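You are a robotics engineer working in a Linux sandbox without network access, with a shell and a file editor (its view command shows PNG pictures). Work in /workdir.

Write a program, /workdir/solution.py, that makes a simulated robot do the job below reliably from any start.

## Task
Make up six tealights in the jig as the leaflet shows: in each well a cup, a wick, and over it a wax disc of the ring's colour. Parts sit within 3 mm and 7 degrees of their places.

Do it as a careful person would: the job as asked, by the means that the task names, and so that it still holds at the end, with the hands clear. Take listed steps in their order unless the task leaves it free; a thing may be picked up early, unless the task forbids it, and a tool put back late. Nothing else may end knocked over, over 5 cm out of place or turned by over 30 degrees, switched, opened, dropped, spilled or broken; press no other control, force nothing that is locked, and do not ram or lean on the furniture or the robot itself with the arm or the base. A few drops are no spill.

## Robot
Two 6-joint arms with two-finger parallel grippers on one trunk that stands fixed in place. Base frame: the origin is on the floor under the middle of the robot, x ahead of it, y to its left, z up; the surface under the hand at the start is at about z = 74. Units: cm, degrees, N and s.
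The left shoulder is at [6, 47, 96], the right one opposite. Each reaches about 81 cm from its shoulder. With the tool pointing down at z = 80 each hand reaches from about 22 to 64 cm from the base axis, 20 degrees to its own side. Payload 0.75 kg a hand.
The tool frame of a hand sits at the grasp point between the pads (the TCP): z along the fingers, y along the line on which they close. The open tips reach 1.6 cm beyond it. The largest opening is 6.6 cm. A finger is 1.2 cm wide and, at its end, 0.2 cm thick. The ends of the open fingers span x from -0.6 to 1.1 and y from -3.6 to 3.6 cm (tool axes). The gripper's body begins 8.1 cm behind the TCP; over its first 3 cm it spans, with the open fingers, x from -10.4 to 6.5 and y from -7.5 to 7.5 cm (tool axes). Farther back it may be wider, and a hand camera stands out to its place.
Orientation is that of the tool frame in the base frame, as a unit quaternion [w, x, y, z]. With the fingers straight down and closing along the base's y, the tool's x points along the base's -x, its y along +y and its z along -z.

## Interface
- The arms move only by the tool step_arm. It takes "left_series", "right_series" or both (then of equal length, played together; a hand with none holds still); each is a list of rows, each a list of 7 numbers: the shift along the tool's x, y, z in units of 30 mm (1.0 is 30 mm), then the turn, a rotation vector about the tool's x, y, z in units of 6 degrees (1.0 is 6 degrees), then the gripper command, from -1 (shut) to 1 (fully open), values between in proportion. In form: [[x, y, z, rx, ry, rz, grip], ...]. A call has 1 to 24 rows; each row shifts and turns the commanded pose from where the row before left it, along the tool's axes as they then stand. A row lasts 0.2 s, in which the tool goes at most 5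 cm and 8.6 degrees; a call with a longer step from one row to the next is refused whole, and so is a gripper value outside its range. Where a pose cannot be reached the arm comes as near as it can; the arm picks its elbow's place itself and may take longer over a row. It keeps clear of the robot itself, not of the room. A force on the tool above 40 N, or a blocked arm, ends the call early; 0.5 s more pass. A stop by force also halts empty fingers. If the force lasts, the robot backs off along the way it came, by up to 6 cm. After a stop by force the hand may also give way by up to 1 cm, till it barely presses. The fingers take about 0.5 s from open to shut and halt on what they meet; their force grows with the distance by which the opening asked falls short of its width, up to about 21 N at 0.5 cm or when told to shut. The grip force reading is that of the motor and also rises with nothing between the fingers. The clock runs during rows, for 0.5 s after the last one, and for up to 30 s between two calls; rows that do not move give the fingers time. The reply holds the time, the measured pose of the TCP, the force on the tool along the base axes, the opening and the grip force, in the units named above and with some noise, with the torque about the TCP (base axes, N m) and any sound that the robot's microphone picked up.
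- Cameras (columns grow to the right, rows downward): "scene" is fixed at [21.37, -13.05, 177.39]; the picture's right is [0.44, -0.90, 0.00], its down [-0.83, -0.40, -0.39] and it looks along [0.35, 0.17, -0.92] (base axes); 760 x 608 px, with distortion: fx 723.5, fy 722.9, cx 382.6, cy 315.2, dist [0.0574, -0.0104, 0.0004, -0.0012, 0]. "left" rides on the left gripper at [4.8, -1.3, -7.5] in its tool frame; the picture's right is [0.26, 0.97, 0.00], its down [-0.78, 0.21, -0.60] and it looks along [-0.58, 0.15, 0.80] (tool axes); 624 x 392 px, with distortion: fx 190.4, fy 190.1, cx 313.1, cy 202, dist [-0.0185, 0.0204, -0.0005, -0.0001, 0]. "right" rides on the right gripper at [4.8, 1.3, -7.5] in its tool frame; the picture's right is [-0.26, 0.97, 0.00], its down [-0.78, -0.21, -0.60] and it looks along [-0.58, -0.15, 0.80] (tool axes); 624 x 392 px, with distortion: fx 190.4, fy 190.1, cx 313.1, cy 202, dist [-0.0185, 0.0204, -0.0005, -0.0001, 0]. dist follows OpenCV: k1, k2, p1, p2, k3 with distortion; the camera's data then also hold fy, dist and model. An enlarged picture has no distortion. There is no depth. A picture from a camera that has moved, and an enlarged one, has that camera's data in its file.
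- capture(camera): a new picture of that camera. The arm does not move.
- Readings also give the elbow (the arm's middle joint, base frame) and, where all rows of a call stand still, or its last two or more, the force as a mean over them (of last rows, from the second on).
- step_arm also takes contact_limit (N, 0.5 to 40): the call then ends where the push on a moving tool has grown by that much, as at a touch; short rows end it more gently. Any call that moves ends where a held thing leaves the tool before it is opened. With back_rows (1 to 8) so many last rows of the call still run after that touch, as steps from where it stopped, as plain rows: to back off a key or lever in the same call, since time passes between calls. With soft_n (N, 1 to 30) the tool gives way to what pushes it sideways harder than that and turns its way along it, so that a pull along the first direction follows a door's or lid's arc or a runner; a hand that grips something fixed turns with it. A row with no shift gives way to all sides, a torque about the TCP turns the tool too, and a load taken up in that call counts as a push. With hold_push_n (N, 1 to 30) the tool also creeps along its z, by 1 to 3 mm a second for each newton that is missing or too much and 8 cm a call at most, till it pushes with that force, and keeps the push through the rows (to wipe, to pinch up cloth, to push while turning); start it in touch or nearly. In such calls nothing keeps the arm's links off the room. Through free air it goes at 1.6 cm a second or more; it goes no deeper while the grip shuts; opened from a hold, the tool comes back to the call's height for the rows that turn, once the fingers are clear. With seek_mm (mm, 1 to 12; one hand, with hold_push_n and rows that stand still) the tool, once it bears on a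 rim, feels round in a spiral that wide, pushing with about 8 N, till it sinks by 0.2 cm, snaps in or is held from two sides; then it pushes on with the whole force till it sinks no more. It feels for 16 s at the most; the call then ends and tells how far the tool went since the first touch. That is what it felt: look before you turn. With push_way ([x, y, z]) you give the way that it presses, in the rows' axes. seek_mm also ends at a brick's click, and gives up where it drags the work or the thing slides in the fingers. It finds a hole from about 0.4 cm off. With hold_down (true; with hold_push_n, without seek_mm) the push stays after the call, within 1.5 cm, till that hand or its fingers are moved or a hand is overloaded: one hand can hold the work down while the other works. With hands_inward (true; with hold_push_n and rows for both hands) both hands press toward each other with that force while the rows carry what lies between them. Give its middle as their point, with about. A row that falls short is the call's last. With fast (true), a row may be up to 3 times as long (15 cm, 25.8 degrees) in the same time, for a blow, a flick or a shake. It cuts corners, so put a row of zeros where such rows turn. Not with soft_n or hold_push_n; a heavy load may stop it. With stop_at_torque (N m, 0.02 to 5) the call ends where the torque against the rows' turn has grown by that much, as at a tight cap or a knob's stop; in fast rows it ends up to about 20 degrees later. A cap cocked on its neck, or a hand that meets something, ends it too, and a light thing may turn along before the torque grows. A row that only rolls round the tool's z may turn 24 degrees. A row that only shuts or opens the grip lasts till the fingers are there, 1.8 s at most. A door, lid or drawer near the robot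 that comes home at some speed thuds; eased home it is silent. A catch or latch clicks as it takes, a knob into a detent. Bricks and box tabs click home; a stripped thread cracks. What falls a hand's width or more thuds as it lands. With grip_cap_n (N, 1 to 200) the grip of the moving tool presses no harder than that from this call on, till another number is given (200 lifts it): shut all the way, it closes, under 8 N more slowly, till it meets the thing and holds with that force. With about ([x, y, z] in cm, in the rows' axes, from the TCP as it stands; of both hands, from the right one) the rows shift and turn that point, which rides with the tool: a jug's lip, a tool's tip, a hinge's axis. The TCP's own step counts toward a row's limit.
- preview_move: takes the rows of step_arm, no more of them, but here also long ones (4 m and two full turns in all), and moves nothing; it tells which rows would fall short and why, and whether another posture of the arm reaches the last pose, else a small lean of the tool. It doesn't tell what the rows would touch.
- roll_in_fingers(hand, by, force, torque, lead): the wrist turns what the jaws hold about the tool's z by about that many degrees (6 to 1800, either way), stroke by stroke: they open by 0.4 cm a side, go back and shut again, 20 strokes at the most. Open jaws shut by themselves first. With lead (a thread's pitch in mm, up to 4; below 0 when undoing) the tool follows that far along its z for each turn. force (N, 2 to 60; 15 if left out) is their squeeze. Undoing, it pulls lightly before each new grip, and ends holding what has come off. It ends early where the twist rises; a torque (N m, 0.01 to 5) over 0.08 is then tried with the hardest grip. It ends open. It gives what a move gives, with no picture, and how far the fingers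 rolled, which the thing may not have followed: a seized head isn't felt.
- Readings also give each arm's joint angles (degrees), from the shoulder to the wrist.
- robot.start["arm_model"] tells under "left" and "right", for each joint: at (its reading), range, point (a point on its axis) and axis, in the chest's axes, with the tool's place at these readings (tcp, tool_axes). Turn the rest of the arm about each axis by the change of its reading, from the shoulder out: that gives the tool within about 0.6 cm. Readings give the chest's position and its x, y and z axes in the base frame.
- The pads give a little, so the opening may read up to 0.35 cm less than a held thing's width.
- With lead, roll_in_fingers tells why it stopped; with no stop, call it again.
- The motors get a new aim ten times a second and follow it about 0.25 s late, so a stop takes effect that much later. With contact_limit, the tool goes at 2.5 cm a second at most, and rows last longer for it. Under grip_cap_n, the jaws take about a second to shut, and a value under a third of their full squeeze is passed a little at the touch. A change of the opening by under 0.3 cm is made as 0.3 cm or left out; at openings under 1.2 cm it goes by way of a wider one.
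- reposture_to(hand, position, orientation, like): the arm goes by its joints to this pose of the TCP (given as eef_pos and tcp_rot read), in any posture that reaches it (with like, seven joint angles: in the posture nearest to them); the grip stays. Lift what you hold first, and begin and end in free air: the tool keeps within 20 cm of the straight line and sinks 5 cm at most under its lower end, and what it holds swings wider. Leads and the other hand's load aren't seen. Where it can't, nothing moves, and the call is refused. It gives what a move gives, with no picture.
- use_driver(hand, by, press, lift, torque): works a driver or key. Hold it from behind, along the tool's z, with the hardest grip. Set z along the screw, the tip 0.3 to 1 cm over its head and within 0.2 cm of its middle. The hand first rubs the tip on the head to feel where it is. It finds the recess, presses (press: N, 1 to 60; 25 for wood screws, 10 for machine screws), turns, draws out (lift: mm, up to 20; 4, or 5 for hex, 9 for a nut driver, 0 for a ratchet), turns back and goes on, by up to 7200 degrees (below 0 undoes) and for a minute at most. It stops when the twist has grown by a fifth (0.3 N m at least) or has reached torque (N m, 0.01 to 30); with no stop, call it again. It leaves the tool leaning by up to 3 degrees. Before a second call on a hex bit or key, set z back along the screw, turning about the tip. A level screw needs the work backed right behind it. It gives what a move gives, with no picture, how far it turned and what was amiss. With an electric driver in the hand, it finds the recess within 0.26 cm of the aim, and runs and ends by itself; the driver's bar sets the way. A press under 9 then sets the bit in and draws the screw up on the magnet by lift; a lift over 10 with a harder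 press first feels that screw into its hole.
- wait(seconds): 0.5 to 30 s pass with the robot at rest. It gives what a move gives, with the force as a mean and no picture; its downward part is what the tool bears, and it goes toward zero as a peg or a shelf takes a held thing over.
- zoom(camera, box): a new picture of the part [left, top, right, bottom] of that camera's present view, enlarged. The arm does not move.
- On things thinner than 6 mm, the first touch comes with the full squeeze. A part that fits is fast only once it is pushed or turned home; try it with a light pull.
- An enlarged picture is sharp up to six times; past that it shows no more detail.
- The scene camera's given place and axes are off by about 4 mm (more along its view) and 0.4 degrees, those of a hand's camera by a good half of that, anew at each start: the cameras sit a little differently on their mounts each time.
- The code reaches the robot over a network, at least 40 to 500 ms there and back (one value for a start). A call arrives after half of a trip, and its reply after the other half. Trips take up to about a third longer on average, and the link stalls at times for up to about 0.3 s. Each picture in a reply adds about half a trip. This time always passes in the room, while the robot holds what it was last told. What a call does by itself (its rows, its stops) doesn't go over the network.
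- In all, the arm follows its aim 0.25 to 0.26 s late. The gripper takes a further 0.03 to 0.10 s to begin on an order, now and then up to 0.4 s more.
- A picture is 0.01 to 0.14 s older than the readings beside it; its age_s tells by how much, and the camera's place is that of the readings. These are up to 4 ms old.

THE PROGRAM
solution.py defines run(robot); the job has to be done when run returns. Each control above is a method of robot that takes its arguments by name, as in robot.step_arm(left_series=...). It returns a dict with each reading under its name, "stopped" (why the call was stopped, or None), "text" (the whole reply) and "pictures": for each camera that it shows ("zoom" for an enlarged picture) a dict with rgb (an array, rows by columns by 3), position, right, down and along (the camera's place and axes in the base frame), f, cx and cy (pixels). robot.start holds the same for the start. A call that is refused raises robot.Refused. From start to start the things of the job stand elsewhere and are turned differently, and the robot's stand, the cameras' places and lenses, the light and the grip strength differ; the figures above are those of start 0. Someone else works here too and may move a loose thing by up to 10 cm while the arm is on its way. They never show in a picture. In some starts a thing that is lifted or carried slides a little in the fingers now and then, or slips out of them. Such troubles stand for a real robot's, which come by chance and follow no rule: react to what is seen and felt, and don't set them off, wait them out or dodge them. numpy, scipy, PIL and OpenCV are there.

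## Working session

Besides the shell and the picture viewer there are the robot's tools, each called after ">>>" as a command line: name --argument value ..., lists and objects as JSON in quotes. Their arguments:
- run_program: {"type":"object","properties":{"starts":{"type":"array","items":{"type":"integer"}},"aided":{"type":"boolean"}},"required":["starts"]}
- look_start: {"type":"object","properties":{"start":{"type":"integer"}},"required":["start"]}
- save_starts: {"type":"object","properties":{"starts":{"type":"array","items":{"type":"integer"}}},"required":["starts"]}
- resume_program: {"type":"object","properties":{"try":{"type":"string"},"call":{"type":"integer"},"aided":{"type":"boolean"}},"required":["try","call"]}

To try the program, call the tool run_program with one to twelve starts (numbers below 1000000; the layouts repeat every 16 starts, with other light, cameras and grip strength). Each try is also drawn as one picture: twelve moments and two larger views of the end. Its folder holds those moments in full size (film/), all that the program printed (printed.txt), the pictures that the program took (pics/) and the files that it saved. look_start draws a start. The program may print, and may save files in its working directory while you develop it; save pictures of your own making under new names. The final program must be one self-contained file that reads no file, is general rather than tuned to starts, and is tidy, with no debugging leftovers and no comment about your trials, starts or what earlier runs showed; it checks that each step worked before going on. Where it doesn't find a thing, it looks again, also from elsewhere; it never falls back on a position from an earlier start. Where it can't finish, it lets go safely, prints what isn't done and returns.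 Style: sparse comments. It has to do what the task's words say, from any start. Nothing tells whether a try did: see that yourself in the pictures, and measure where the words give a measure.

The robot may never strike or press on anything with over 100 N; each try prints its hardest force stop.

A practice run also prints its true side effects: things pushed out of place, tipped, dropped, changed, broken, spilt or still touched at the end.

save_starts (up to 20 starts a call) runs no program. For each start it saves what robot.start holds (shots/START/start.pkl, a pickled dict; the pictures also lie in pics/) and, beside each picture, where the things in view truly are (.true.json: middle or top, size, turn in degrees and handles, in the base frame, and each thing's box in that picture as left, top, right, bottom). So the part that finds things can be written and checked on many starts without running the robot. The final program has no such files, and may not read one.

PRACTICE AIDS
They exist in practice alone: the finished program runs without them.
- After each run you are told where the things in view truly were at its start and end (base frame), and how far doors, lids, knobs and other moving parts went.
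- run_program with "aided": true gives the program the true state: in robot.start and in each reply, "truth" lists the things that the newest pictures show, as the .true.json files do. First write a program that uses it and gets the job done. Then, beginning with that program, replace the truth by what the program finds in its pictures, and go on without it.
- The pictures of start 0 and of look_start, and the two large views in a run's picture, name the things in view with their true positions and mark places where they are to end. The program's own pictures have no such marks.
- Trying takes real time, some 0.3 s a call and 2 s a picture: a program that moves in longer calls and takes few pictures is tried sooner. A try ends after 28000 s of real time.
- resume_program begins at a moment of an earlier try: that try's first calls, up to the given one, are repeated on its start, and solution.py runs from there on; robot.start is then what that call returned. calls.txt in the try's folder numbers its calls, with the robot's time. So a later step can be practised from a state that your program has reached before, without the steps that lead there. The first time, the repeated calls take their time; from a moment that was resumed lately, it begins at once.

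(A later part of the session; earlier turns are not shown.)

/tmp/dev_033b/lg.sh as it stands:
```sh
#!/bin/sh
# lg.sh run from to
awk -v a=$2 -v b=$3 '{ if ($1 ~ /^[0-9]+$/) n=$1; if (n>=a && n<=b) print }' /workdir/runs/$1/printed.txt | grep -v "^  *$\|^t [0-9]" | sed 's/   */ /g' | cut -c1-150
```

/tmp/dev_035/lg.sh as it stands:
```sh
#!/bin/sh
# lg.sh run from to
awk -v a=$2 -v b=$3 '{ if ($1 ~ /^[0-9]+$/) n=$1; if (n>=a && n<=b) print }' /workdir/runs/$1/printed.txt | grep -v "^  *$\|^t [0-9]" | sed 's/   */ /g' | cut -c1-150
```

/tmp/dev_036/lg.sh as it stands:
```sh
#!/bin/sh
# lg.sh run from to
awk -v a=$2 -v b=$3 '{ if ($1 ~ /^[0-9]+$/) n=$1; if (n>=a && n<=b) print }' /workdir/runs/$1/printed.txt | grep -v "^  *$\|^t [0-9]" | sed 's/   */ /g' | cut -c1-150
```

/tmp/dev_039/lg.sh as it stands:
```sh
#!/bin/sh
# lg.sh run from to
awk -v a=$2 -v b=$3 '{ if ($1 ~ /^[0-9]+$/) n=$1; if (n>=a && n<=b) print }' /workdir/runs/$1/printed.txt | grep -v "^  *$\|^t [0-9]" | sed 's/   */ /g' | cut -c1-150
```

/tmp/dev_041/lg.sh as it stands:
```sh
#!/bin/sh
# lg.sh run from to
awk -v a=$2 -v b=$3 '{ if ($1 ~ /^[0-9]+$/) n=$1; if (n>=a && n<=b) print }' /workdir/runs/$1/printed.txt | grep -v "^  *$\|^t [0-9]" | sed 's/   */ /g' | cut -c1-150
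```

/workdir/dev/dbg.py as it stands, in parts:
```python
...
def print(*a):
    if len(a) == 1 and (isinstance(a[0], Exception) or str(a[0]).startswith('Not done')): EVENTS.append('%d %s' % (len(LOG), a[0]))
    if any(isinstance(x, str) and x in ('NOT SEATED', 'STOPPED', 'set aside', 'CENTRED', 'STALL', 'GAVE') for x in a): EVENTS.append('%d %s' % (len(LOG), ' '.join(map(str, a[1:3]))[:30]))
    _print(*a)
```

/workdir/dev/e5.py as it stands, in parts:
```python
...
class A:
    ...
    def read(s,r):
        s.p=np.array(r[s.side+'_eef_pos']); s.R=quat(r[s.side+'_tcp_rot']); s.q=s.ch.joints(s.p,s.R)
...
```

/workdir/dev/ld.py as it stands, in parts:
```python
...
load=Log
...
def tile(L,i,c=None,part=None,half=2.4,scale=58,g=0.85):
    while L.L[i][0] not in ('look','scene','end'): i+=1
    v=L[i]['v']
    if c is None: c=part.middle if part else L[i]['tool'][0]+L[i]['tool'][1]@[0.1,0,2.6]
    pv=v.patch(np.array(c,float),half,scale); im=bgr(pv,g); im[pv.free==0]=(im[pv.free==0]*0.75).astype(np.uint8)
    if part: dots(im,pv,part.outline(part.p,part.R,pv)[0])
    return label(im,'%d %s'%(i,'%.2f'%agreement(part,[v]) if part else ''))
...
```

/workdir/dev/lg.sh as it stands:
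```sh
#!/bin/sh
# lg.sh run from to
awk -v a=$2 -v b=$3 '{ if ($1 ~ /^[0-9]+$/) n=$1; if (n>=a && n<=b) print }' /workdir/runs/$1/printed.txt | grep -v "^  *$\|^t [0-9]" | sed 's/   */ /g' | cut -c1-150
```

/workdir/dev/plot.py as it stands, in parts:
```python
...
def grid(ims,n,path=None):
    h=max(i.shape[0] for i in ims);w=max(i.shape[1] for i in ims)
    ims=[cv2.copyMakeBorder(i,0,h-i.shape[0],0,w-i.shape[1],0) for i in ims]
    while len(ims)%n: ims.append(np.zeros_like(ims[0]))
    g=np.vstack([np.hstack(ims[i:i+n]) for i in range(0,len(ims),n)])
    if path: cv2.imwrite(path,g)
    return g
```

```bash
cd /workdir; sh dev/lg.sh 067_start116 200 525 | cut -c1-170
```

```text
 202 947 held [0.7 0.03 3.15] beta 20 d [ 0.01 0. -0.01] 0.5 deg s0.58 w 0.11
 204 947 jig d [-0. -0.04 0.03] -0.06 deg q0.66
 204 950 settle [ 0.2 -1.2 -0.9] (0.3, 0.5, 3) [-6.2, 8.3, 1.4]
 204 958 settle [0.4 0.1 0.1] (0.05, 0.08, 12) [0.0, 0.6, -0.6]
 206 966 SEATED 5 <wick [41.97 0.48 75.67] t0@-53 s0.53> off [0.04 0. 0. ]
 209 982 ident <wick [ 67.51 -17.98 74.73] t101@2 s0.50> hover 0.01
 210 982 grasp right FACE tilt 34 beta 120 [0.35 0.27 1.81] q [ 19. 11. -28. 28. 48. -76.] room [-0.4]
 212 992 ident <wick [ 67.51 -17.98 74.68] t101@3 s0.58> hover -0.04
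 213 992 grasp right FACE tilt 34 beta 120 [0.35 0.27 1.81] q [ 19. 11. -28. 28. 48. -76.] room [-0.4]
 213 1006 settle [2.1 0.5 4.5] (0.1, 0.06, 6) [4.8, 1.4, 11.5]
 213 1009 STOPPED stopped in row 3 (right hand): the held thing left the tool; the commanded pose is now the measured one
stopped in row 3 (right hand): the held thing left the tool; the commanded pose is now the measured one
 233 1020 survey [34.63 -0.96 76.2 ] -15.11 [0, 1, 6] [0, 1, 6]
 236 1065 ident <wick [ 68.14 -16.71 74.65] t78@-12 s0.50> hover -0.07
 237 1065 grasp right tilt 43 beta 120 [1.91 0. 0.54] q [ 30. 10. -30. -32. 37. 66.] room [0.07]
 239 1074 ident <wick [ 68.15 -16.71 74.73] t79@-13 s0.57> hover 0.01
 240 1074 grasp right tilt 40 beta 105 [-1.36 -0. 1.16] q [ 22. 13. -36. 20. 31. -156.] room [0.2]
 242 1091 ident <wick [ 68.18 -16.74 74.63] t79@-11 s0.52> hover -0.09
 243 1091 grasp right tilt 39 beta 105 [-1.36 -0. 1.16] q [ 21. 13. -34. 23. 32. -160.] room [0.06]
 243 1106 settle [-1.2 -0.3 -3. ] (0.1, 0.06, 6) [16.7, 5.8, -3.4]
 245 1114 held [-1.09 -0.03 1. ] beta 104 d [ 0.06 -0.03 -0. ] 0.8 deg s0.54 w 0.09
 246 1135 settle [-0.9 -0.3 0. ] (0.3, 0.08, 4) [-5.9, -4.0, 4.3]
 248 1143 ident <wick [ 32.33 -16.48 74.64] t101@85 s0.64> hover -0.08
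 249 1143 set aside
 251 1158 ident <wick [ 32.36 -16.45 74.69] t101@85 s0.66> hover -0.03
 252 1158 grasp right tilt 26 beta 75 [ 1.44 -0. 1.91] q [ 55. 31. -68. -10. 77. -24.] room [0.08]
 254 1166 ident <wick [ 32.33 -16.46 74.79] t101@85 s0.68> hover 0.07
 255 1166 grasp right tilt 26 beta 75 [ 1.44 -0. 1.91] q [ 55. 31. -68. -9. 77. -24.] room [0.08]
 255 1181 settle [-0.3 0.8 0.1] (0.1, 0.06, 6) [2.6, 3.6, -1.4]
 257 1188 held [ 1.42 -0.01 1.91] beta 75 d [-0.09 -0.01 -0.03] 0.3 deg s0.42 w 0.11
 258 1202 settle [1. 0. 0.6] (0.3, 0.08, 4) [-7.7, -2.8, 4.1]
 260 1210 ident <wick [ 32.4 -16.85 73.96] t0@-33 s0.75> hover -0.04
 261 1210 set aside
 263 1223 ident <wick [ 32.47 -16.82 74.01] t0@122 s0.52> hover 0.01
 264 1223 grasp right tilt 0 beta 0 [ 0.1 -0. 3.6] q [ 47. 49. -95. 3. 45. -1.] room [1.88]
 264 1234 settle [-0.1 0. -0.2] (0.1, 0.06, 6) [4.3, 5.7, -1.4]
 266 1242 held [ 0.05 -0.02 3.58] beta 0 d [-0.02 -0.02 -0.01] 0.0 deg s0.54 w 0.11
 269 1248 held [ 0.05 -0.02 3.58] beta 0 d [ 0. -0. 0.01] 0.1 deg s0.51 w 0.11
 271 1248 jig d [0.02 0.02 0.02] 0.03 deg q0.83
 271 1251 settle [ 1.3 -1.1 0.5] (0.3, 0.5, 3) [0.4, 1.5, 3.7]
 271 1267 settle [ 1.4 -0.1 -1.4] (0.05, 0.08, 12) [6.6, 7.5, 0.7]
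 273 1275 SEATED 4 <wick [40.29 -5.81 75.67] t3@-171 s0.47> off [-0.01 0. 0. ]
 276 1281 ident <cdisc [ 47.16 -23.95 74.93] t0@-171 s0.92> hover 0.03
 277 1281 grasp right tilt 0 beta 0 [-0. 0. 2.1] q [ 28. 39. -76. 3. 54. -0.] room [0.38]
 277 1293 settle [0.7 0.6 0.3] (0.1, 0.06, 6) [3.0, 0.5, 3.2]
 279 1301 held [ 0.03 -0.01 2.11] beta 1 d [-0.05 -0.01 -0.02] 1.2 deg s0.79 w 3.30
 284 1313 held [ 0.02 -0.01 2.12] beta 1 d [-0.01 -0. 0. ] 0.6 deg s0.68 w 3.30
 286 1313 jig d [ 0. -0.03 -0.03] -0.04 deg q0.74
 286 1313 SEATED 0 <wick [27.39 -2.47 75.64] t0@60 s0.58> off [-0.02 -0.02 0. ]
 287 1317 settle [0.5 0.1 0.1] (0.15, 0.2, 4) [-3.8, -6.5, -2.4]
 287 1320 settle [-0.2 -0.2 -0.4] (0.05, 0.1, 16) [-1.2, -4.5, 2.4]
 287 1322 DIP 2 [0.7 0.5 0. ] depth 0.43 [1.9, 4.3, 3.1]
 288 1322 firm d [-0. 0. 0.02] 2.5 deg s0.82 w 3.30
 289 1326 settle [ 0. 0.2 -0.1] (0.05, 0.12, 16) [4.8, 8.9, -1.9]
 289 1327 DIP 1 [ 0. -0.4 0. ] depth 0.38 [-2.7, -3.8, 2.9]
 290 1327 firm d [ 0.02 0.01 -0.01] 1.0 deg s0.72 w 3.30
 293 1335 SEATED 0 <disc [27.38 -2.49 75.69] t0@41 s0.82> off [-0.03 -0.05 -0.05]
 296 1342 ident <rdisc [ 45.85 -17.81 74.92] t0@-152 s0.92> hover 0.02
 297 1342 grasp right tilt 0 beta 0 [-0. 0. 2.1] q [ 35. 35. -69. 3. 57. -7.] room [0.38]
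 297 1352 settle [-0.2 0.1 -0. ] (0.1, 0.06, 6) [-6.9, -4.4, -1.1]
 299 1360 held [-0.03 -0.01 2.12] beta 1 d [ 0.01 -0.01 0.02] 0.5 deg s0.82 w 3.28
 304 1370 held [-0.06 -0.01 2.16] beta 1 d [-0.02 -0. 0.04] 0.1 deg s0.69 w 3.28
 306 1370 jig d [-0.03 0.01 0.03] 0.00 deg q0.76
 306 1370 SEATED 2 <wick [33.8 -4.14 75.66] t0@161 s0.57> off [0.02 0.02 0. ]
 307 1374 settle [-1.4 -0.1 -1.8] (0.15, 0.2, 4) [1.8, 2.2, 3.9]
 307 1393 settle [0.9 0.2 2.2] (0.05, 0.1, 16) [-5.2, -8.1, -1.8]
 307 1395 DIP 1 [-0.1 -0.7 0. ] depth 0.72 [-7.0, -12.8, 1.0]
 308 1395 firm d [ 0.02 0. -0.02] 0.8 deg s0.74 w 3.28
 309 1408 settle [-0. 0.1 -0. ] (0.05, 0.12, 16) [4.3, 5.5, -1.9]
 309 1409 DIP 1 [-0.2 -0.4 0. ] depth 0.35 [-2.6, -4.4, 3.1]
 310 1409 firm d [ 0.04 0. -0.04] 1.0 deg s0.62 w 3.28
 313 1417 SEATED 2 <disc [33.81 -4.07 75.7 ] t0@42 s0.79> off [ 0.04 0.08 -0.07]
 316 1424 ident <cdisc [ 54.36 -23.67 74.93] t0@-118 s0.91> hover 0.03
 317 1424 grasp right tilt 8 beta 7 [0.2 0. 2.18] q [ 25. 32. -63. 3. 53. 2.] room [0.38]
 317 1433 settle [-0.5 -0.1 -0.6] (0.1, 0.06, 6) [-7.0, -3.4, -1.1]
 319 1441 held [ 0.25 -0.01 2.3 ] beta 9 d [ 0.12 -0.01 0.17] 1.5 deg s0.79 w 3.37
 324 1452 held [ 0.22 -0.01 2.35] beta 8 d [-0.02 -0. 0.04] 0.2 deg s0.63 w 3.37
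 326 1452 jig d [0.02 0.01 0. ] -0.03 deg q0.87
 326 1452 SEATED 5 <wick [41.96 0.51 75.67] t0@2 s0.64> off [0.05 0. 0. ]
 327 1457 settle [ 0.2 0.5 -0. ] (0.15, 0.2, 4) [-6.9, -7.9, -1.4]
 327 1468 settle [-0.4 -0.2 0.5] (0.05, 0.1, 16) [-2.3, -2.1, -2.0]
 327 1470 DIP 1 [ 0.4 -0.4 0. ] depth 0.37 [-2.9, -4.0, 2.2]
 328 1470 firm d [-0. -0.01 0.01] 0.4 deg s0.63 w 3.37
 329 1489 settle [-0.2 0.2 -0.7] (0.05, 0.12, 16) [4.7, 5.6, -2.2]
 329 1491 DIP 1 [-0.2 -0.1 0. ] depth 0.47 [-10.2, -12.3, 1.1]
 330 1491 GAVE d [0.23 0.01 0.11] 12.3 deg s0.56 w 3.34
the disc has swung in the fingers
 331 1502 settle [ 1.1 -0.1 -0.3] (0.3, 0.08, 4) [-5.7, -7.0, 5.0]
 333 1510 ident <cdisc [ 32.38 -16.71 73.99] t0@147 s0.88> hover -0.01
 334 1510 set aside
 336 1516 survey [34.63 -0.96 76.2 ] -15.11 [0, 0, 4] [0, 0, 4]
 339 1525 ident <gdisc [ 58.33 -30.54 74.88] t0@-170 s0.90> hover -0.02
 340 1525 grasp right tilt 8 beta 7 [0.2 0. 2.18] q [ 17. 30. -59. 2. 55. 4.] room [0.38]
 340 1536 settle [-0.2 0. -0. ] (0.1, 0.06, 6) [-7.7, -0.6, 1.4]
 342 1544 held [ 0.14 -0.01 2.2 ] beta 7 d [ 0. -0.01 0.02] 0.9 deg s0.79 w 3.37
 347 1556 held [ 0.14 -0.02 2.22] beta 7 d [-0. -0.01 0.02] 0.1 deg s0.71 w 3.37
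 349 1556 jig d [0.01 0.01 0.01] 0.01 deg q0.86
 349 1556 SEATED 4 <wick [40.3 -5.8 75.67] t3@-173 s0.63> off [0.01 0.03 0. ]
 350 1559 settle [-1.2 -0.8 -1. ] (0.15, 0.2, 4) [-1.0, -2.6, 3.9]
 350 1562 settle [ 0.3 -0.3 0.4] (0.05, 0.1, 16) [-1.4, -2.3, -2.0]
 350 1564 DIP 1 [-0.1 -0.1 0. ] depth 0.72 [-7.7, -8.5, 1.2]
 351 1564 firm d [ 0. 0. -0.] 0.1 deg s0.69 w 3.37
 352 1571 settle [-0.3 0.2 0.1] (0.05, 0.12, 16) [2.4, 4.1, -0.8]
 352 1573 DIP 1 [ 0.4 -0.7 0. ] depth 0.41 [-5.4, -6.3, 1.3]
 353 1573 firm d [0. 0.01 0.02] 2.8 deg s0.67 w 3.37
 356 1581 SEATED 4 <disc [40.14 -5.92 75.65] t0@105 s0.75> off [-0.06 -0.08 -0.11]
 359 1585 ident <gdisc [ 52.25 -15.26 74.94] t0@-176 s0.90> hover 0.04
 360 1585 grasp right tilt 8 beta 7 [0.2 0. 2.18] q [ 34. 28. -54. 2. 57. 5.] room [0.38]
 360 1595 settle [ 0.4 0.8 -0.5] (0.1, 0.06, 6) [1.1, 0.9, -1.5]
 362 1603 held [ 0.27 -0.01 2.16] beta 9 d [-0. -0.01 0.04] 0.7 deg s0.79 w 3.34
 367 1614 held [ 0.28 -0.02 2.2 ] beta 9 d [ 0. -0.01 0.04] 0.5 deg s0.70 w 3.34
 369 1614 jig d [-0.02 0.01 -0.01] -0.02 deg q0.84
 369 1614 SEATED 3 <wick [35.33 2.47 75.66] t4@-54 s0.58> off [-0.1 0.11 -0. ]
 370 1618 settle [-0.5 -0.6 -0.4] (0.15, 0.2, 4) [2.6, 2.5, 2.9]
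 370 1622 settle [ 0.2 -0.1 0.1] (0.05, 0.1, 16) [-4.0, -5.5, -1.3]
 370 1624 DIP 1 [0.6 1.1 0. ] depth 0.47 [-0.8, -1.7, 3.2]
 371 1624 firm d [0.01 0.01 0.02] 2.4 deg s0.67 w 3.34
 372 1630 settle [-0.4 0. -0.8] (0.05, 0.12, 16) [-2.0, -5.4, -1.3]
 372 1632 DIP 1 [ 0.2 -0. 0. ] depth 0.51 [-8.3, -13.3, 1.7]
 373 1632 firm d [ 0.03 0.01 -0.03] 1.4 deg s0.63 w 3.34
 376 1639 SEATED 3 <disc [35.38 2.25 75.66] t0@102 s0.75> off [-0.11 -0.02 -0.1 ]
 379 1649 ident <rdisc [ 66.88 -32.81 74.86] t0@163 s0.86> hover -0.04
 380 1649 grasp right tilt 15 beta 15 [ 0.4 -0. 2.21] q [ 13. 17. -34. 1. 59. 9.] room [0.38]
 380 1662 settle [-0.6 1.3 -0.7] (0.1, 0.06, 6) [7.8, 2.0, -2.2]
 382 1670 held [ 0.28 -0.02 2.21] beta 16 d [-0.08 -0.02 0.06] 1.0 deg s0.81 w 3.39
 387 1684 held [ 0.26 -0.03 2.24] beta 16 d [-0.02 -0.01 0.03] 0.3 deg s0.77 w 3.39
 389 1684 jig d [ 0.01 -0.01 0.01] 0.01 deg q0.83
 389 1684 SEATED 1 <wick [29.12 3.92 75.68] t0@92 s0.53> off [-0.02 -0.03 0. ]
 390 1689 settle [-0.1 0.8 -0.7] (0.15, 0.2, 4) [-3.1, -6.7, -1.7]
 390 1692 settle [-0.1 0.2 -0.5] (0.05, 0.1, 16) [-2.2, -2.9, 2.2]
 390 1693 DIP 1 [0.2 0.1 0. ] depth 0.49 [-4.7, -8.6, 1.3]
 391 1693 firm d [-0. -0.01 0. ] 0.0 deg s0.72 w 3.39
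 392 1699 settle [ 0. -0.1 0.5] (0.05, 0.12, 16) [-4.0, -5.6, -0.9]
 392 1700 DIP 1 [0.2 0.6 0. ] depth 0.45 [-3.5, -7.6, 3.5]
 393 1700 firm d [ 0.01 -0. -0.01] 0.5 deg s0.62 w 3.39
 396 1708 SEATED 1 <disc [29.07 3.89 75.7 ] t0@66 s0.75> off [-0.07 -0.07 -0.07]
 399 1715 ident <cdisc [ 32.39 -16.71 74. ] t0@-174 s0.89> hover 0.00
 400 1715 grasp right tilt 8 beta 7 [0.2 0. 2.18] q [ 48. 51. -102. 2. 31. 5.] room [0.38]
 400 1725 settle [ 0.7 0.3 -0. ] (0.1, 0.06, 6) [4.2, 4.9, -0.9]
 402 1734 held [ 0.17 -0.01 2.19] beta 7 d [-0.05 -0.01 0.02] 1.0 deg s0.66 w 3.37
 407 1745 held [ 0.17 -0.01 2.2 ] beta 7 d [-0. 0. 0.01] 0.3 deg s0.61 w 3.37
 409 1745 jig d [0.02 0.01 0. ] -0.00 deg q0.84
 409 1745 NOT SEATED 5 <wick [41.86 0.68 75.68] t6@-93 s0.37> off [-0.09 -0.01 -0.01]
the wick no longer stands in its place
 410 1757 settle [-0.5 0.4 -0.2] (0.3, 0.08, 4) [-3.4, -4.0, 3.4]
 412 1765 ident <cdisc [ 32.08 -16.74 74.03] t0@148 s0.86> hover 0.03
 413 1765 set aside
 415 1770 survey [34.63 -0.96 76.2 ] -15.11 [0, 1, 1] [0, 1, 1]
 418 1778 NOT SEATED 5 <wick [42.03 0.53 75.65] t3@161 s0.23> off [ 0.04 0.06 -0. ]
no wick there
 439 1787 survey [34.63 -0.96 76.2 ] -15.11 [0, 0, 1] [0, 1, 1]
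a wick is not in sight
 515 2226 survey [34.63 -0.96 76.2 ] -15.11 [0, 0, 1] [0, 1, 1]
no wick there
```

View /workdir/runs/067_start116/film.png

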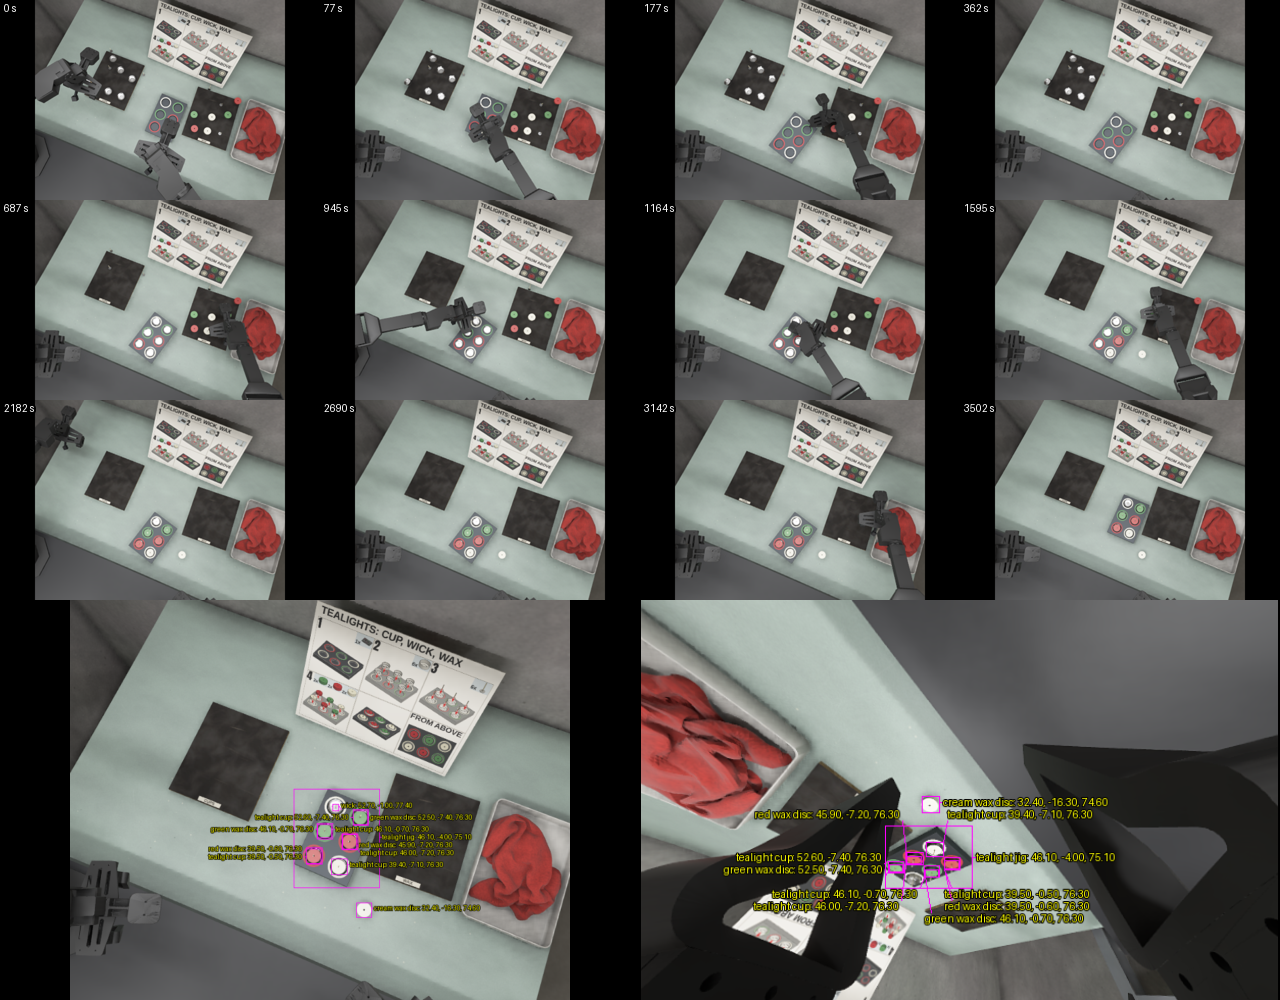

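```bash
cd /workdir && cat > /tmp/q.py <<'E'
exec(open('/workdir/dev/ld.py').read())
L=load('067_start116')
print([(i,L.L[i][0]) for i in range(400,420)]); print([(i,L.L[i][0]) for i in range(436,450)]); print([(i,L.L[i][0]) for i in range(513,521)])
w=L[326]['part']; print(w)
ims=[]
for i in (320,321,403,404,416,417,516,517):
    ims.append(tile(L,i,c=w.middle,half=2.8,scale=80,g=1))
grid(ims,4,'/tmp/a.png')
E
python3 /tmp/q.py; cat dev/p4_parts.py
```

```text
[(400, 'look'), (401, 'look'), (402, 'held'), (403, 'look'), (404, 'look'), (405, 'look'), (406, 'look'), (407, 'held'), (408, 'look'), (409, 'claim'), (410, 'look'), (411, 'look'), (412, 'ident'), (413, 'scene'), (414, 'scene'), (415, 'survey'), (416, 'look'), (417, 'look'), (418, 'claim'), (419, 'scene')]
[(436, 'scene'), (437, 'scene'), (438, 'scene'), (439, 'survey'), (440, 'look'), (441, 'look'), (442, 'look'), (443, 'look'), (444, 'look'), (445, 'look'), (446, 'look'), (447, 'look'), (448, 'look'), (449, 'look')]
[(513, 'scene'), (514, 'scene'), (515, 'survey'), (516, 'look'), (517, 'look'), (518, 'scene'), (519, 'scene'), (520, 'scene')]
<wick [41.96  0.51 75.67] t0@2 s0.64>


# ---------------------------------------------------------------- parts

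@dataclass(eq=False)
class Shape:
    """A turned part. Its pose is the middle of its underside and the direction of its axis."""
    name: str
    radius: float
    height: float
    circles: tuple
    pinch: float  # how far from its axis the fingers meet
    seat: float  # its height over the floor of a well
    drop: float  # the most that it may fall into its seat

    def outline(self, p, R, view, in_cup=False):
        """Points and tangents of the edges that the view can show; a shiny cup swallows the foot of a wick."""
        axis, eye = R[:, 2], view.position - p
        sunk = in_cup and axis[2] > 0.96
        front = unit(eye - (eye @ axis) * axis)
        side, above, away = np.cross(axis, front), eye @ axis, eye @ front
        points, tangents = [], []
        for radius, height, kind in self.circles:
            angle = np.linspace(0, 2 * np.pi, int(16 + 22 * radius), endpoint=False)[:, None]
            out = np.cos(angle) * front + np.sin(angle) * side
            point, facing = radius * out + height * axis, np.cos(angle[:, 0]) * away > radius
            mouth = point + (eye - point) * (self.height - height) / max(above - height, 1e-3)
            seen = {'top': facing | (above > height), 'bottom': facing | (above < height),
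                    'on top': above > height + 0.2 * away, 'beneath': above < height - 0.2 * away,
                    'inside': norm(mouth - self.height * axis, axis=1) < self.radius - 0.1,
                    'plate': facing | (abs(above) > 0.25 * away)}[kind]
            seen = seen & np.full(len(point), not sunk)
            points.append(point[seen])
            tangents.append(np.cross(axis, out)[seen])
        radius, low = (STEM, 0.45) if self is WICK else (self.radius, 0.1)
        if away > 1.5 * radius:
            count = int(8 * (self.height - low) * away / norm(eye)) + 1
            heights = np.linspace(low, self.height - 0.1, count + 2)[1:-1, None]
            for sign in (-1, 1):
                out = radius / away * front + sign * np.sqrt(1 - (radius / away) ** 2) * side
                points.append(radius * out + heights * axis)
                tangents.append(np.tile(axis, (count, 1)))
        if self is WICK:
            onward = unit(np.cross(side, eye - self.height * axis))
            onward *= np.sign(onward @ axis + 1e-9)
            angle = np.linspace([-1], [1], 4 + int(8 * away / norm(eye)))
            points.append((self.height - STEM) * axis + STEM * (np.cos(angle) * onward + np.sin(angle) * side))
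            tangents.append(np.cos(angle) * side - np.sin(angle) * onward)
        points, tangents = p + np.vstack(points), np.vstack(tangents)
        seen = view.shows(points)
        return points[seen], tangents[seen], None


STEM, HOLLOW = 0.115, 0.44
# A cup would be crushed by a grip across it, so it is taken by its wall.
CUP = Shape('cup', 1.84, 1.5,
            ((1.84, 1.5, 'top'), (1.81, 0.03, 'bottom'), (1.77, 0.1, 'inside'), (0.88, 0.15, 'inside')),
            pinch=1.8, seat=0, drop=0.35)
WICK = Shape('wick', 0.735, 3.4, ((0.735, 0.05, 'plate'),), pinch=0, seat=0.1, drop=0.25)
DISC = Shape('disc', 1.7, 1.2, ((1.7, 1.2, 'top'), (1.7, 0, 'bottom'), (0.22, 1.2, 'on top'),
                                (1.06, 0, 'beneath'), (0.22, HOLLOW, 'beneath')),
             pinch=0, seat=0.2, drop=1.1)
SHAPES = CUP, WICK, DISC


@dataclass(eq=False)
class Part:
    shape: Shape
    p: np.ndarray
    R: np.ndarray
    score: float = 0.0
    colour: str = ''
    in_cup: bool = False

    @property
    def axis(self):
        return self.R[:, 2]

    @property
    def middle(self):
        return self.p + self.axis * self.shape.height / 2

    @property
    def tilt(self):
        return angle_between(self.axis, UP)

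    def outline(self, p, R, view):
        return self.shape.outline(p, R, view, self.in_cup)

    def surface(self):
        """Points on the part's outside."""
        shape, out = self.shape, heading(np.arange(48) * np.pi / 24) @ self.R.T
        rings = {WICK: [(0, h) for h in np.linspace(0, WICK.height, 18)], CUP: [(CUP.radius, CUP.height)],
                 DISC: [(r, DISC.height) for r in np.linspace(DISC.radius, 0.3, 4)]}[shape]
        return self.p + np.vstack([r * out + h * self.axis for r, h in [(shape.radius, 0)] + rings])

    def flipped(self):
        return replace(self, p=self.p + self.shape.height * self.axis, R=upright(-self.axis))

    def carried(self, p, R):
        """The part moved from a thing's own frame into the base frame."""
        return replace(self, p=p + R @ self.p, R=R @ self.R)

    def relative(self, p, R):
        return self.carried(-R.T @ p, R.T)


def cone(*rings):
    """Directions given as rings of (tilt, count)."""
    return np.vstack([np.sin(rad(tilt)) * heading(np.arange(count) * 2 * np.pi / count) + np.cos(rad(tilt)) * UP
                      for tilt, count in rings])


USUAL = {CUP: cone((0, 1), (24, 8)), DISC: cone((0, 1), (26, 8)), WICK: cone((0, 1), (42, 16), (101, 36))}
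RESTING = {CUP: cone((0, 1), (90, 24)), DISC: cone((0, 1), (90, 24), (180, 1)), WICK: cone((0, 1), (101, 36))}
LEANING = {CUP: cone((22, 12), (55, 12)), DISC: cone((25, 12), (55, 12)),
           WICK: cone(*((tilt, int(34 * np.sin(rad(tilt)))) for tilt in (12, 24, 35, 46, 57, 68, 79, 90, 112, 124)))}


def upright(axis):
    """A frame with this z axis and a level y axis."""
    side = unit(np.cross(UP, axis + [1e-4, 0, 0]))
    return np.stack([np.cross(side, axis), side, axis], -1)


def likeness(shape, axes, view, centre, reach, in_cup):
    """A patch of the view, and for each axis and pixel of it how well a part with its middle there fits."""
    patch, size = view.patch(centre, reach + 0.2, 11), 29
    field = cv2.GaussianBlur(np.dstack([patch.grain()] + [patch.ridges(7)] * (shape is WICK)), (0, 0), 0.8)
    whole, maps = replace(patch, free=np.ones_like(patch.free)), []

    def cells(points):
        return tuple(np.clip(np.round(patch.project(points) - patch.centre).astype(int) + size, 0, 2 * size).T[::-1])

    for axis in axes:
        foot = centre - axis * shape.height / 2
        points, tangents, _ = shape.outline(foot, upright(axis), whole, in_cup)
        template = np.zeros((2 * size + 1, 2 * size + 1, field.shape[2]), np.float32)
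        np.add.at(template[..., :2], cells(points), patch.expected_grain(points, tangents) / (len(points) + 10))
        if shape is WICK:
            onward = np.linspace(0.35, 1, 8)[:, None] * unit(axis - (axis @ patch.axes[:, 2]) * patch.axes[:, 2])
            np.add.at(template[..., 2], cells(foot + np.linspace(0.8, 3.2, 20)[:, None] * axis), 0.025)
            np.add.at(template[..., 2], cells(np.vstack([foot - onward, foot + WICK.height * axis + onward])), -0.03)
        maps.append(cv2.matchTemplate(field, template, cv2.TM_CCORR))
    return replace(patch, centre=patch.centre - size), np.array(maps)


def match(shape, axes, views, centre, reach, count, in_cup=False):
    """The poses within reach of the centre whose outlines best follow the edges. Only a second view gives depth."""
    (patch, scores), *others = [likeness(shape, axes, view, centre, reach + 2.6, in_cup) for view in views]
    rays = np.indices(scores.shape[1:])[::-1].transpose(1, 2, 0) - patch.centre
    rays = np.dstack([rays / patch.f, np.ones(scores.shape[1:])]) @ patch.axes.T
    depths = norm(centre - patch.position) + (np.linspace(-2, 2, 17) if others else np.zeros(1))
    middles, scores = patch.position + depths[:, None, None, None] * rays, scores[:, None]
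    for other, maps in others:
        u, v = np.clip(np.round(other.project(middles)).astype(int), 0, maps.shape[1] - 1).transpose(3, 0, 1, 2)
        scores = scores + maps[:, v, u]
    depth, scores, found = scores.argmax(1), scores.max(1) / len(views), []
    for _ in range(count):
        k, v, u = best = np.unravel_index(scores.argmax(), scores.shape)
        foot = middles[depth[best], v, u] - axes[k] * shape.height / 2
        found.append(Part(shape, foot, upright(axes[k]), scores[best], in_cup=in_cup))
        near, alike = (6, 17) if reach < 3 else (12, 181)
        scores[angle_between(axes, axes[k]) < alike, max(v - near, 0):v + near + 1, max(u - near, 0):u + near + 1] = -1
    return found


def agreement(part, views):
    """How well the edges in the views run along the part's outline, from 0 to 1."""
    values = []
    for view in views:
        patch = view.patch(part.middle, 2.6, min(20, view.f / norm(part.middle - view.position)))
        points, tangents, _ = part.outline(part.p, part.R, patch)
        pixels = tuple(np.round(patch.project(points)[:, ::-1]).astype(int).T)
        values.append(dot(cv2.GaussianBlur(patch.grain(), (0, 0), 0.7)[pixels], patch.expected_grain(points, tangents)))
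    values = np.concatenate(values)
    return float(values.sum() / (len(values) + 4 * len(views)))


def refine(part, views, spans=(0.3, 0.18, 0.1, 0.06), stiffness=(4, 4, 4, 10, 10, 10)):
    p, R, _ = align(part.outline, part.p, part.R, views, spans, stiffness)
    part = replace(part, p=p, R=R)
    return replace(part, score=agreement(part, views))


def face(part, view):
    """Log colours over the end of a cup or disc that is turned to the camera."""
    end = part.middle + np.sign(part.axis @ (view.position - part.middle)) * part.axis * part.shape.height / 2
    points = end + np.linspace(0.55, 1.35, 4)[:, None, None] * (heading(np.arange(16) * np.pi / 8) @ part.R.T)
    return np.log(view.colour(points) + 5)[view.shows(points)]


def redness(colours):
    return np.median(colours[..., 0] - colours[..., 1], -1)


def ring_redness(view, p, R):
    rings = (p + Jig.WELLS @ R.T)[:, None] + np.mean(Jig.RING) * heading(np.arange(24) * np.pi / 12)
    return redness(np.log(view.colour(rings) + 5))


def colour_name(excess):
    return 'red' if excess > 0.22 else 'green' if excess < -0.08 else 'cream'


def stem_shows(wick, view, on_mat):
    """Whether a pale yellow line runs along the wick and ends at its tip, unlike a mat's brown edge or a scratch."""
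    side = np.cross(wick.axis, unit(view.position - wick.middle))
    points = wick.p + np.r_[np.linspace(1, 3.2, 12), 3.6, 3.72, 3.85, 4.2, 4.6][:, None, None] * wick.axis
    points = points + np.array([[-0.3], [0.3], [-0.06], [0], [0.06]]) * unit(side)
    colours, seen = np.log(view.colour(points) + 5), view.shows(points[:, 3])
    red, yellow = colours[..., 0], colours[..., 0] - colours[..., 2]
    brighter, yellower = (x[:, 2:].max(1, keepdims=True) - x[:, :2] for x in (red, yellow))
    if wick.tilt < 10:
        return norm(side) < 0.3 or np.mean(((yellower.max(1) > 0.06) | (brighter.max(1) > 0.6))[:12] & seen[:12]) > 0.3
    stem = seen & (brighter.min(1) > (0.55 if on_mat else -0.04)) & (yellower.min(1) > 0.02) & (yellower.max(1) < 0.3)
    stem &= on_mat | (yellower.min(1) > 0.07)
    return stem[:12].sum() > max(0.45 * seen[:12].sum(), 2) and (wick.tilt < 60 or stem[12:].sum() < 2)


def ends_show(wick, view):
    """From 0 to 1, how well the foot stands out on both sides and the stem's colour stops at the tip."""
    def differ(a, b):
        step = np.log(view.colour(a) + 5).mean(1) - np.log(view.colour(b) + 5).mean(1)
        change = 0.4 * abs(step.mean(-1)) + np.ptp(step, axis=-1)
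        return np.where(view.shows(a).all(1) & view.shows(b).all(1), np.clip(change / 0.12 - 0.25, 0, 1), 0.5)

    sight = unit(view.position - wick.middle)
    side, short = unit(np.cross(wick.axis, sight)), np.array([[-0.06], [0], [0.06]])
    across = np.array([[[-1]], [[1]]]) * side
    foot = differ(*(wick.p + 0.04 * wick.axis + (radius + short) * across for radius in (0.55, 0.95))).min()
    stem, tip = (wick.p + (height + short[None]) * wick.axis for height in (2.4, 3.22))
    beyond = wick.p + WICK.height * wick.axis + (0.25 + short[None]) * np.cross(sight, side)
    return (foot + min(1 - differ(stem, tip)[0], differ(stem, beyond)[0])) / 2


def plausible(part, view, on_mat, in_well):
    """Whether the colours fit: wax is even but for the shade in a well, a cup is uneven and grey."""
    if part.shape is WICK:
        return stem_shows(part, view, on_mat)
    colours = face(part, view)
    if len(colours) < 16:
        return False
    spread = np.subtract(*np.percentile(colours[:, 1], (88, 12)))
    if part.shape is DISC:
        return spread < (0.08 if view.tool is None else 0.25) + 0.2 * in_well + 0.04 * (part.score > 0.8)
    bright = np.exp(np.percentile(colours[:, 1], 70)) > 0.45 * np.percentile(view.image[::8, ::8, 1], 90)
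    return bright and spread > 0.05 and np.ptp(np.median(colours, 0)) < 0.3


def distinct(parts):
    """The best of each cluster of sightings."""
    kept = []
    for part in sorted(parts, key=lambda part: 0.08 * (part.tilt > 10) - part.score):
        if all(norm((part.middle - other.middle)[:2]) > 1.9 for other in kept):
            kept.append(part)
    return kept
```

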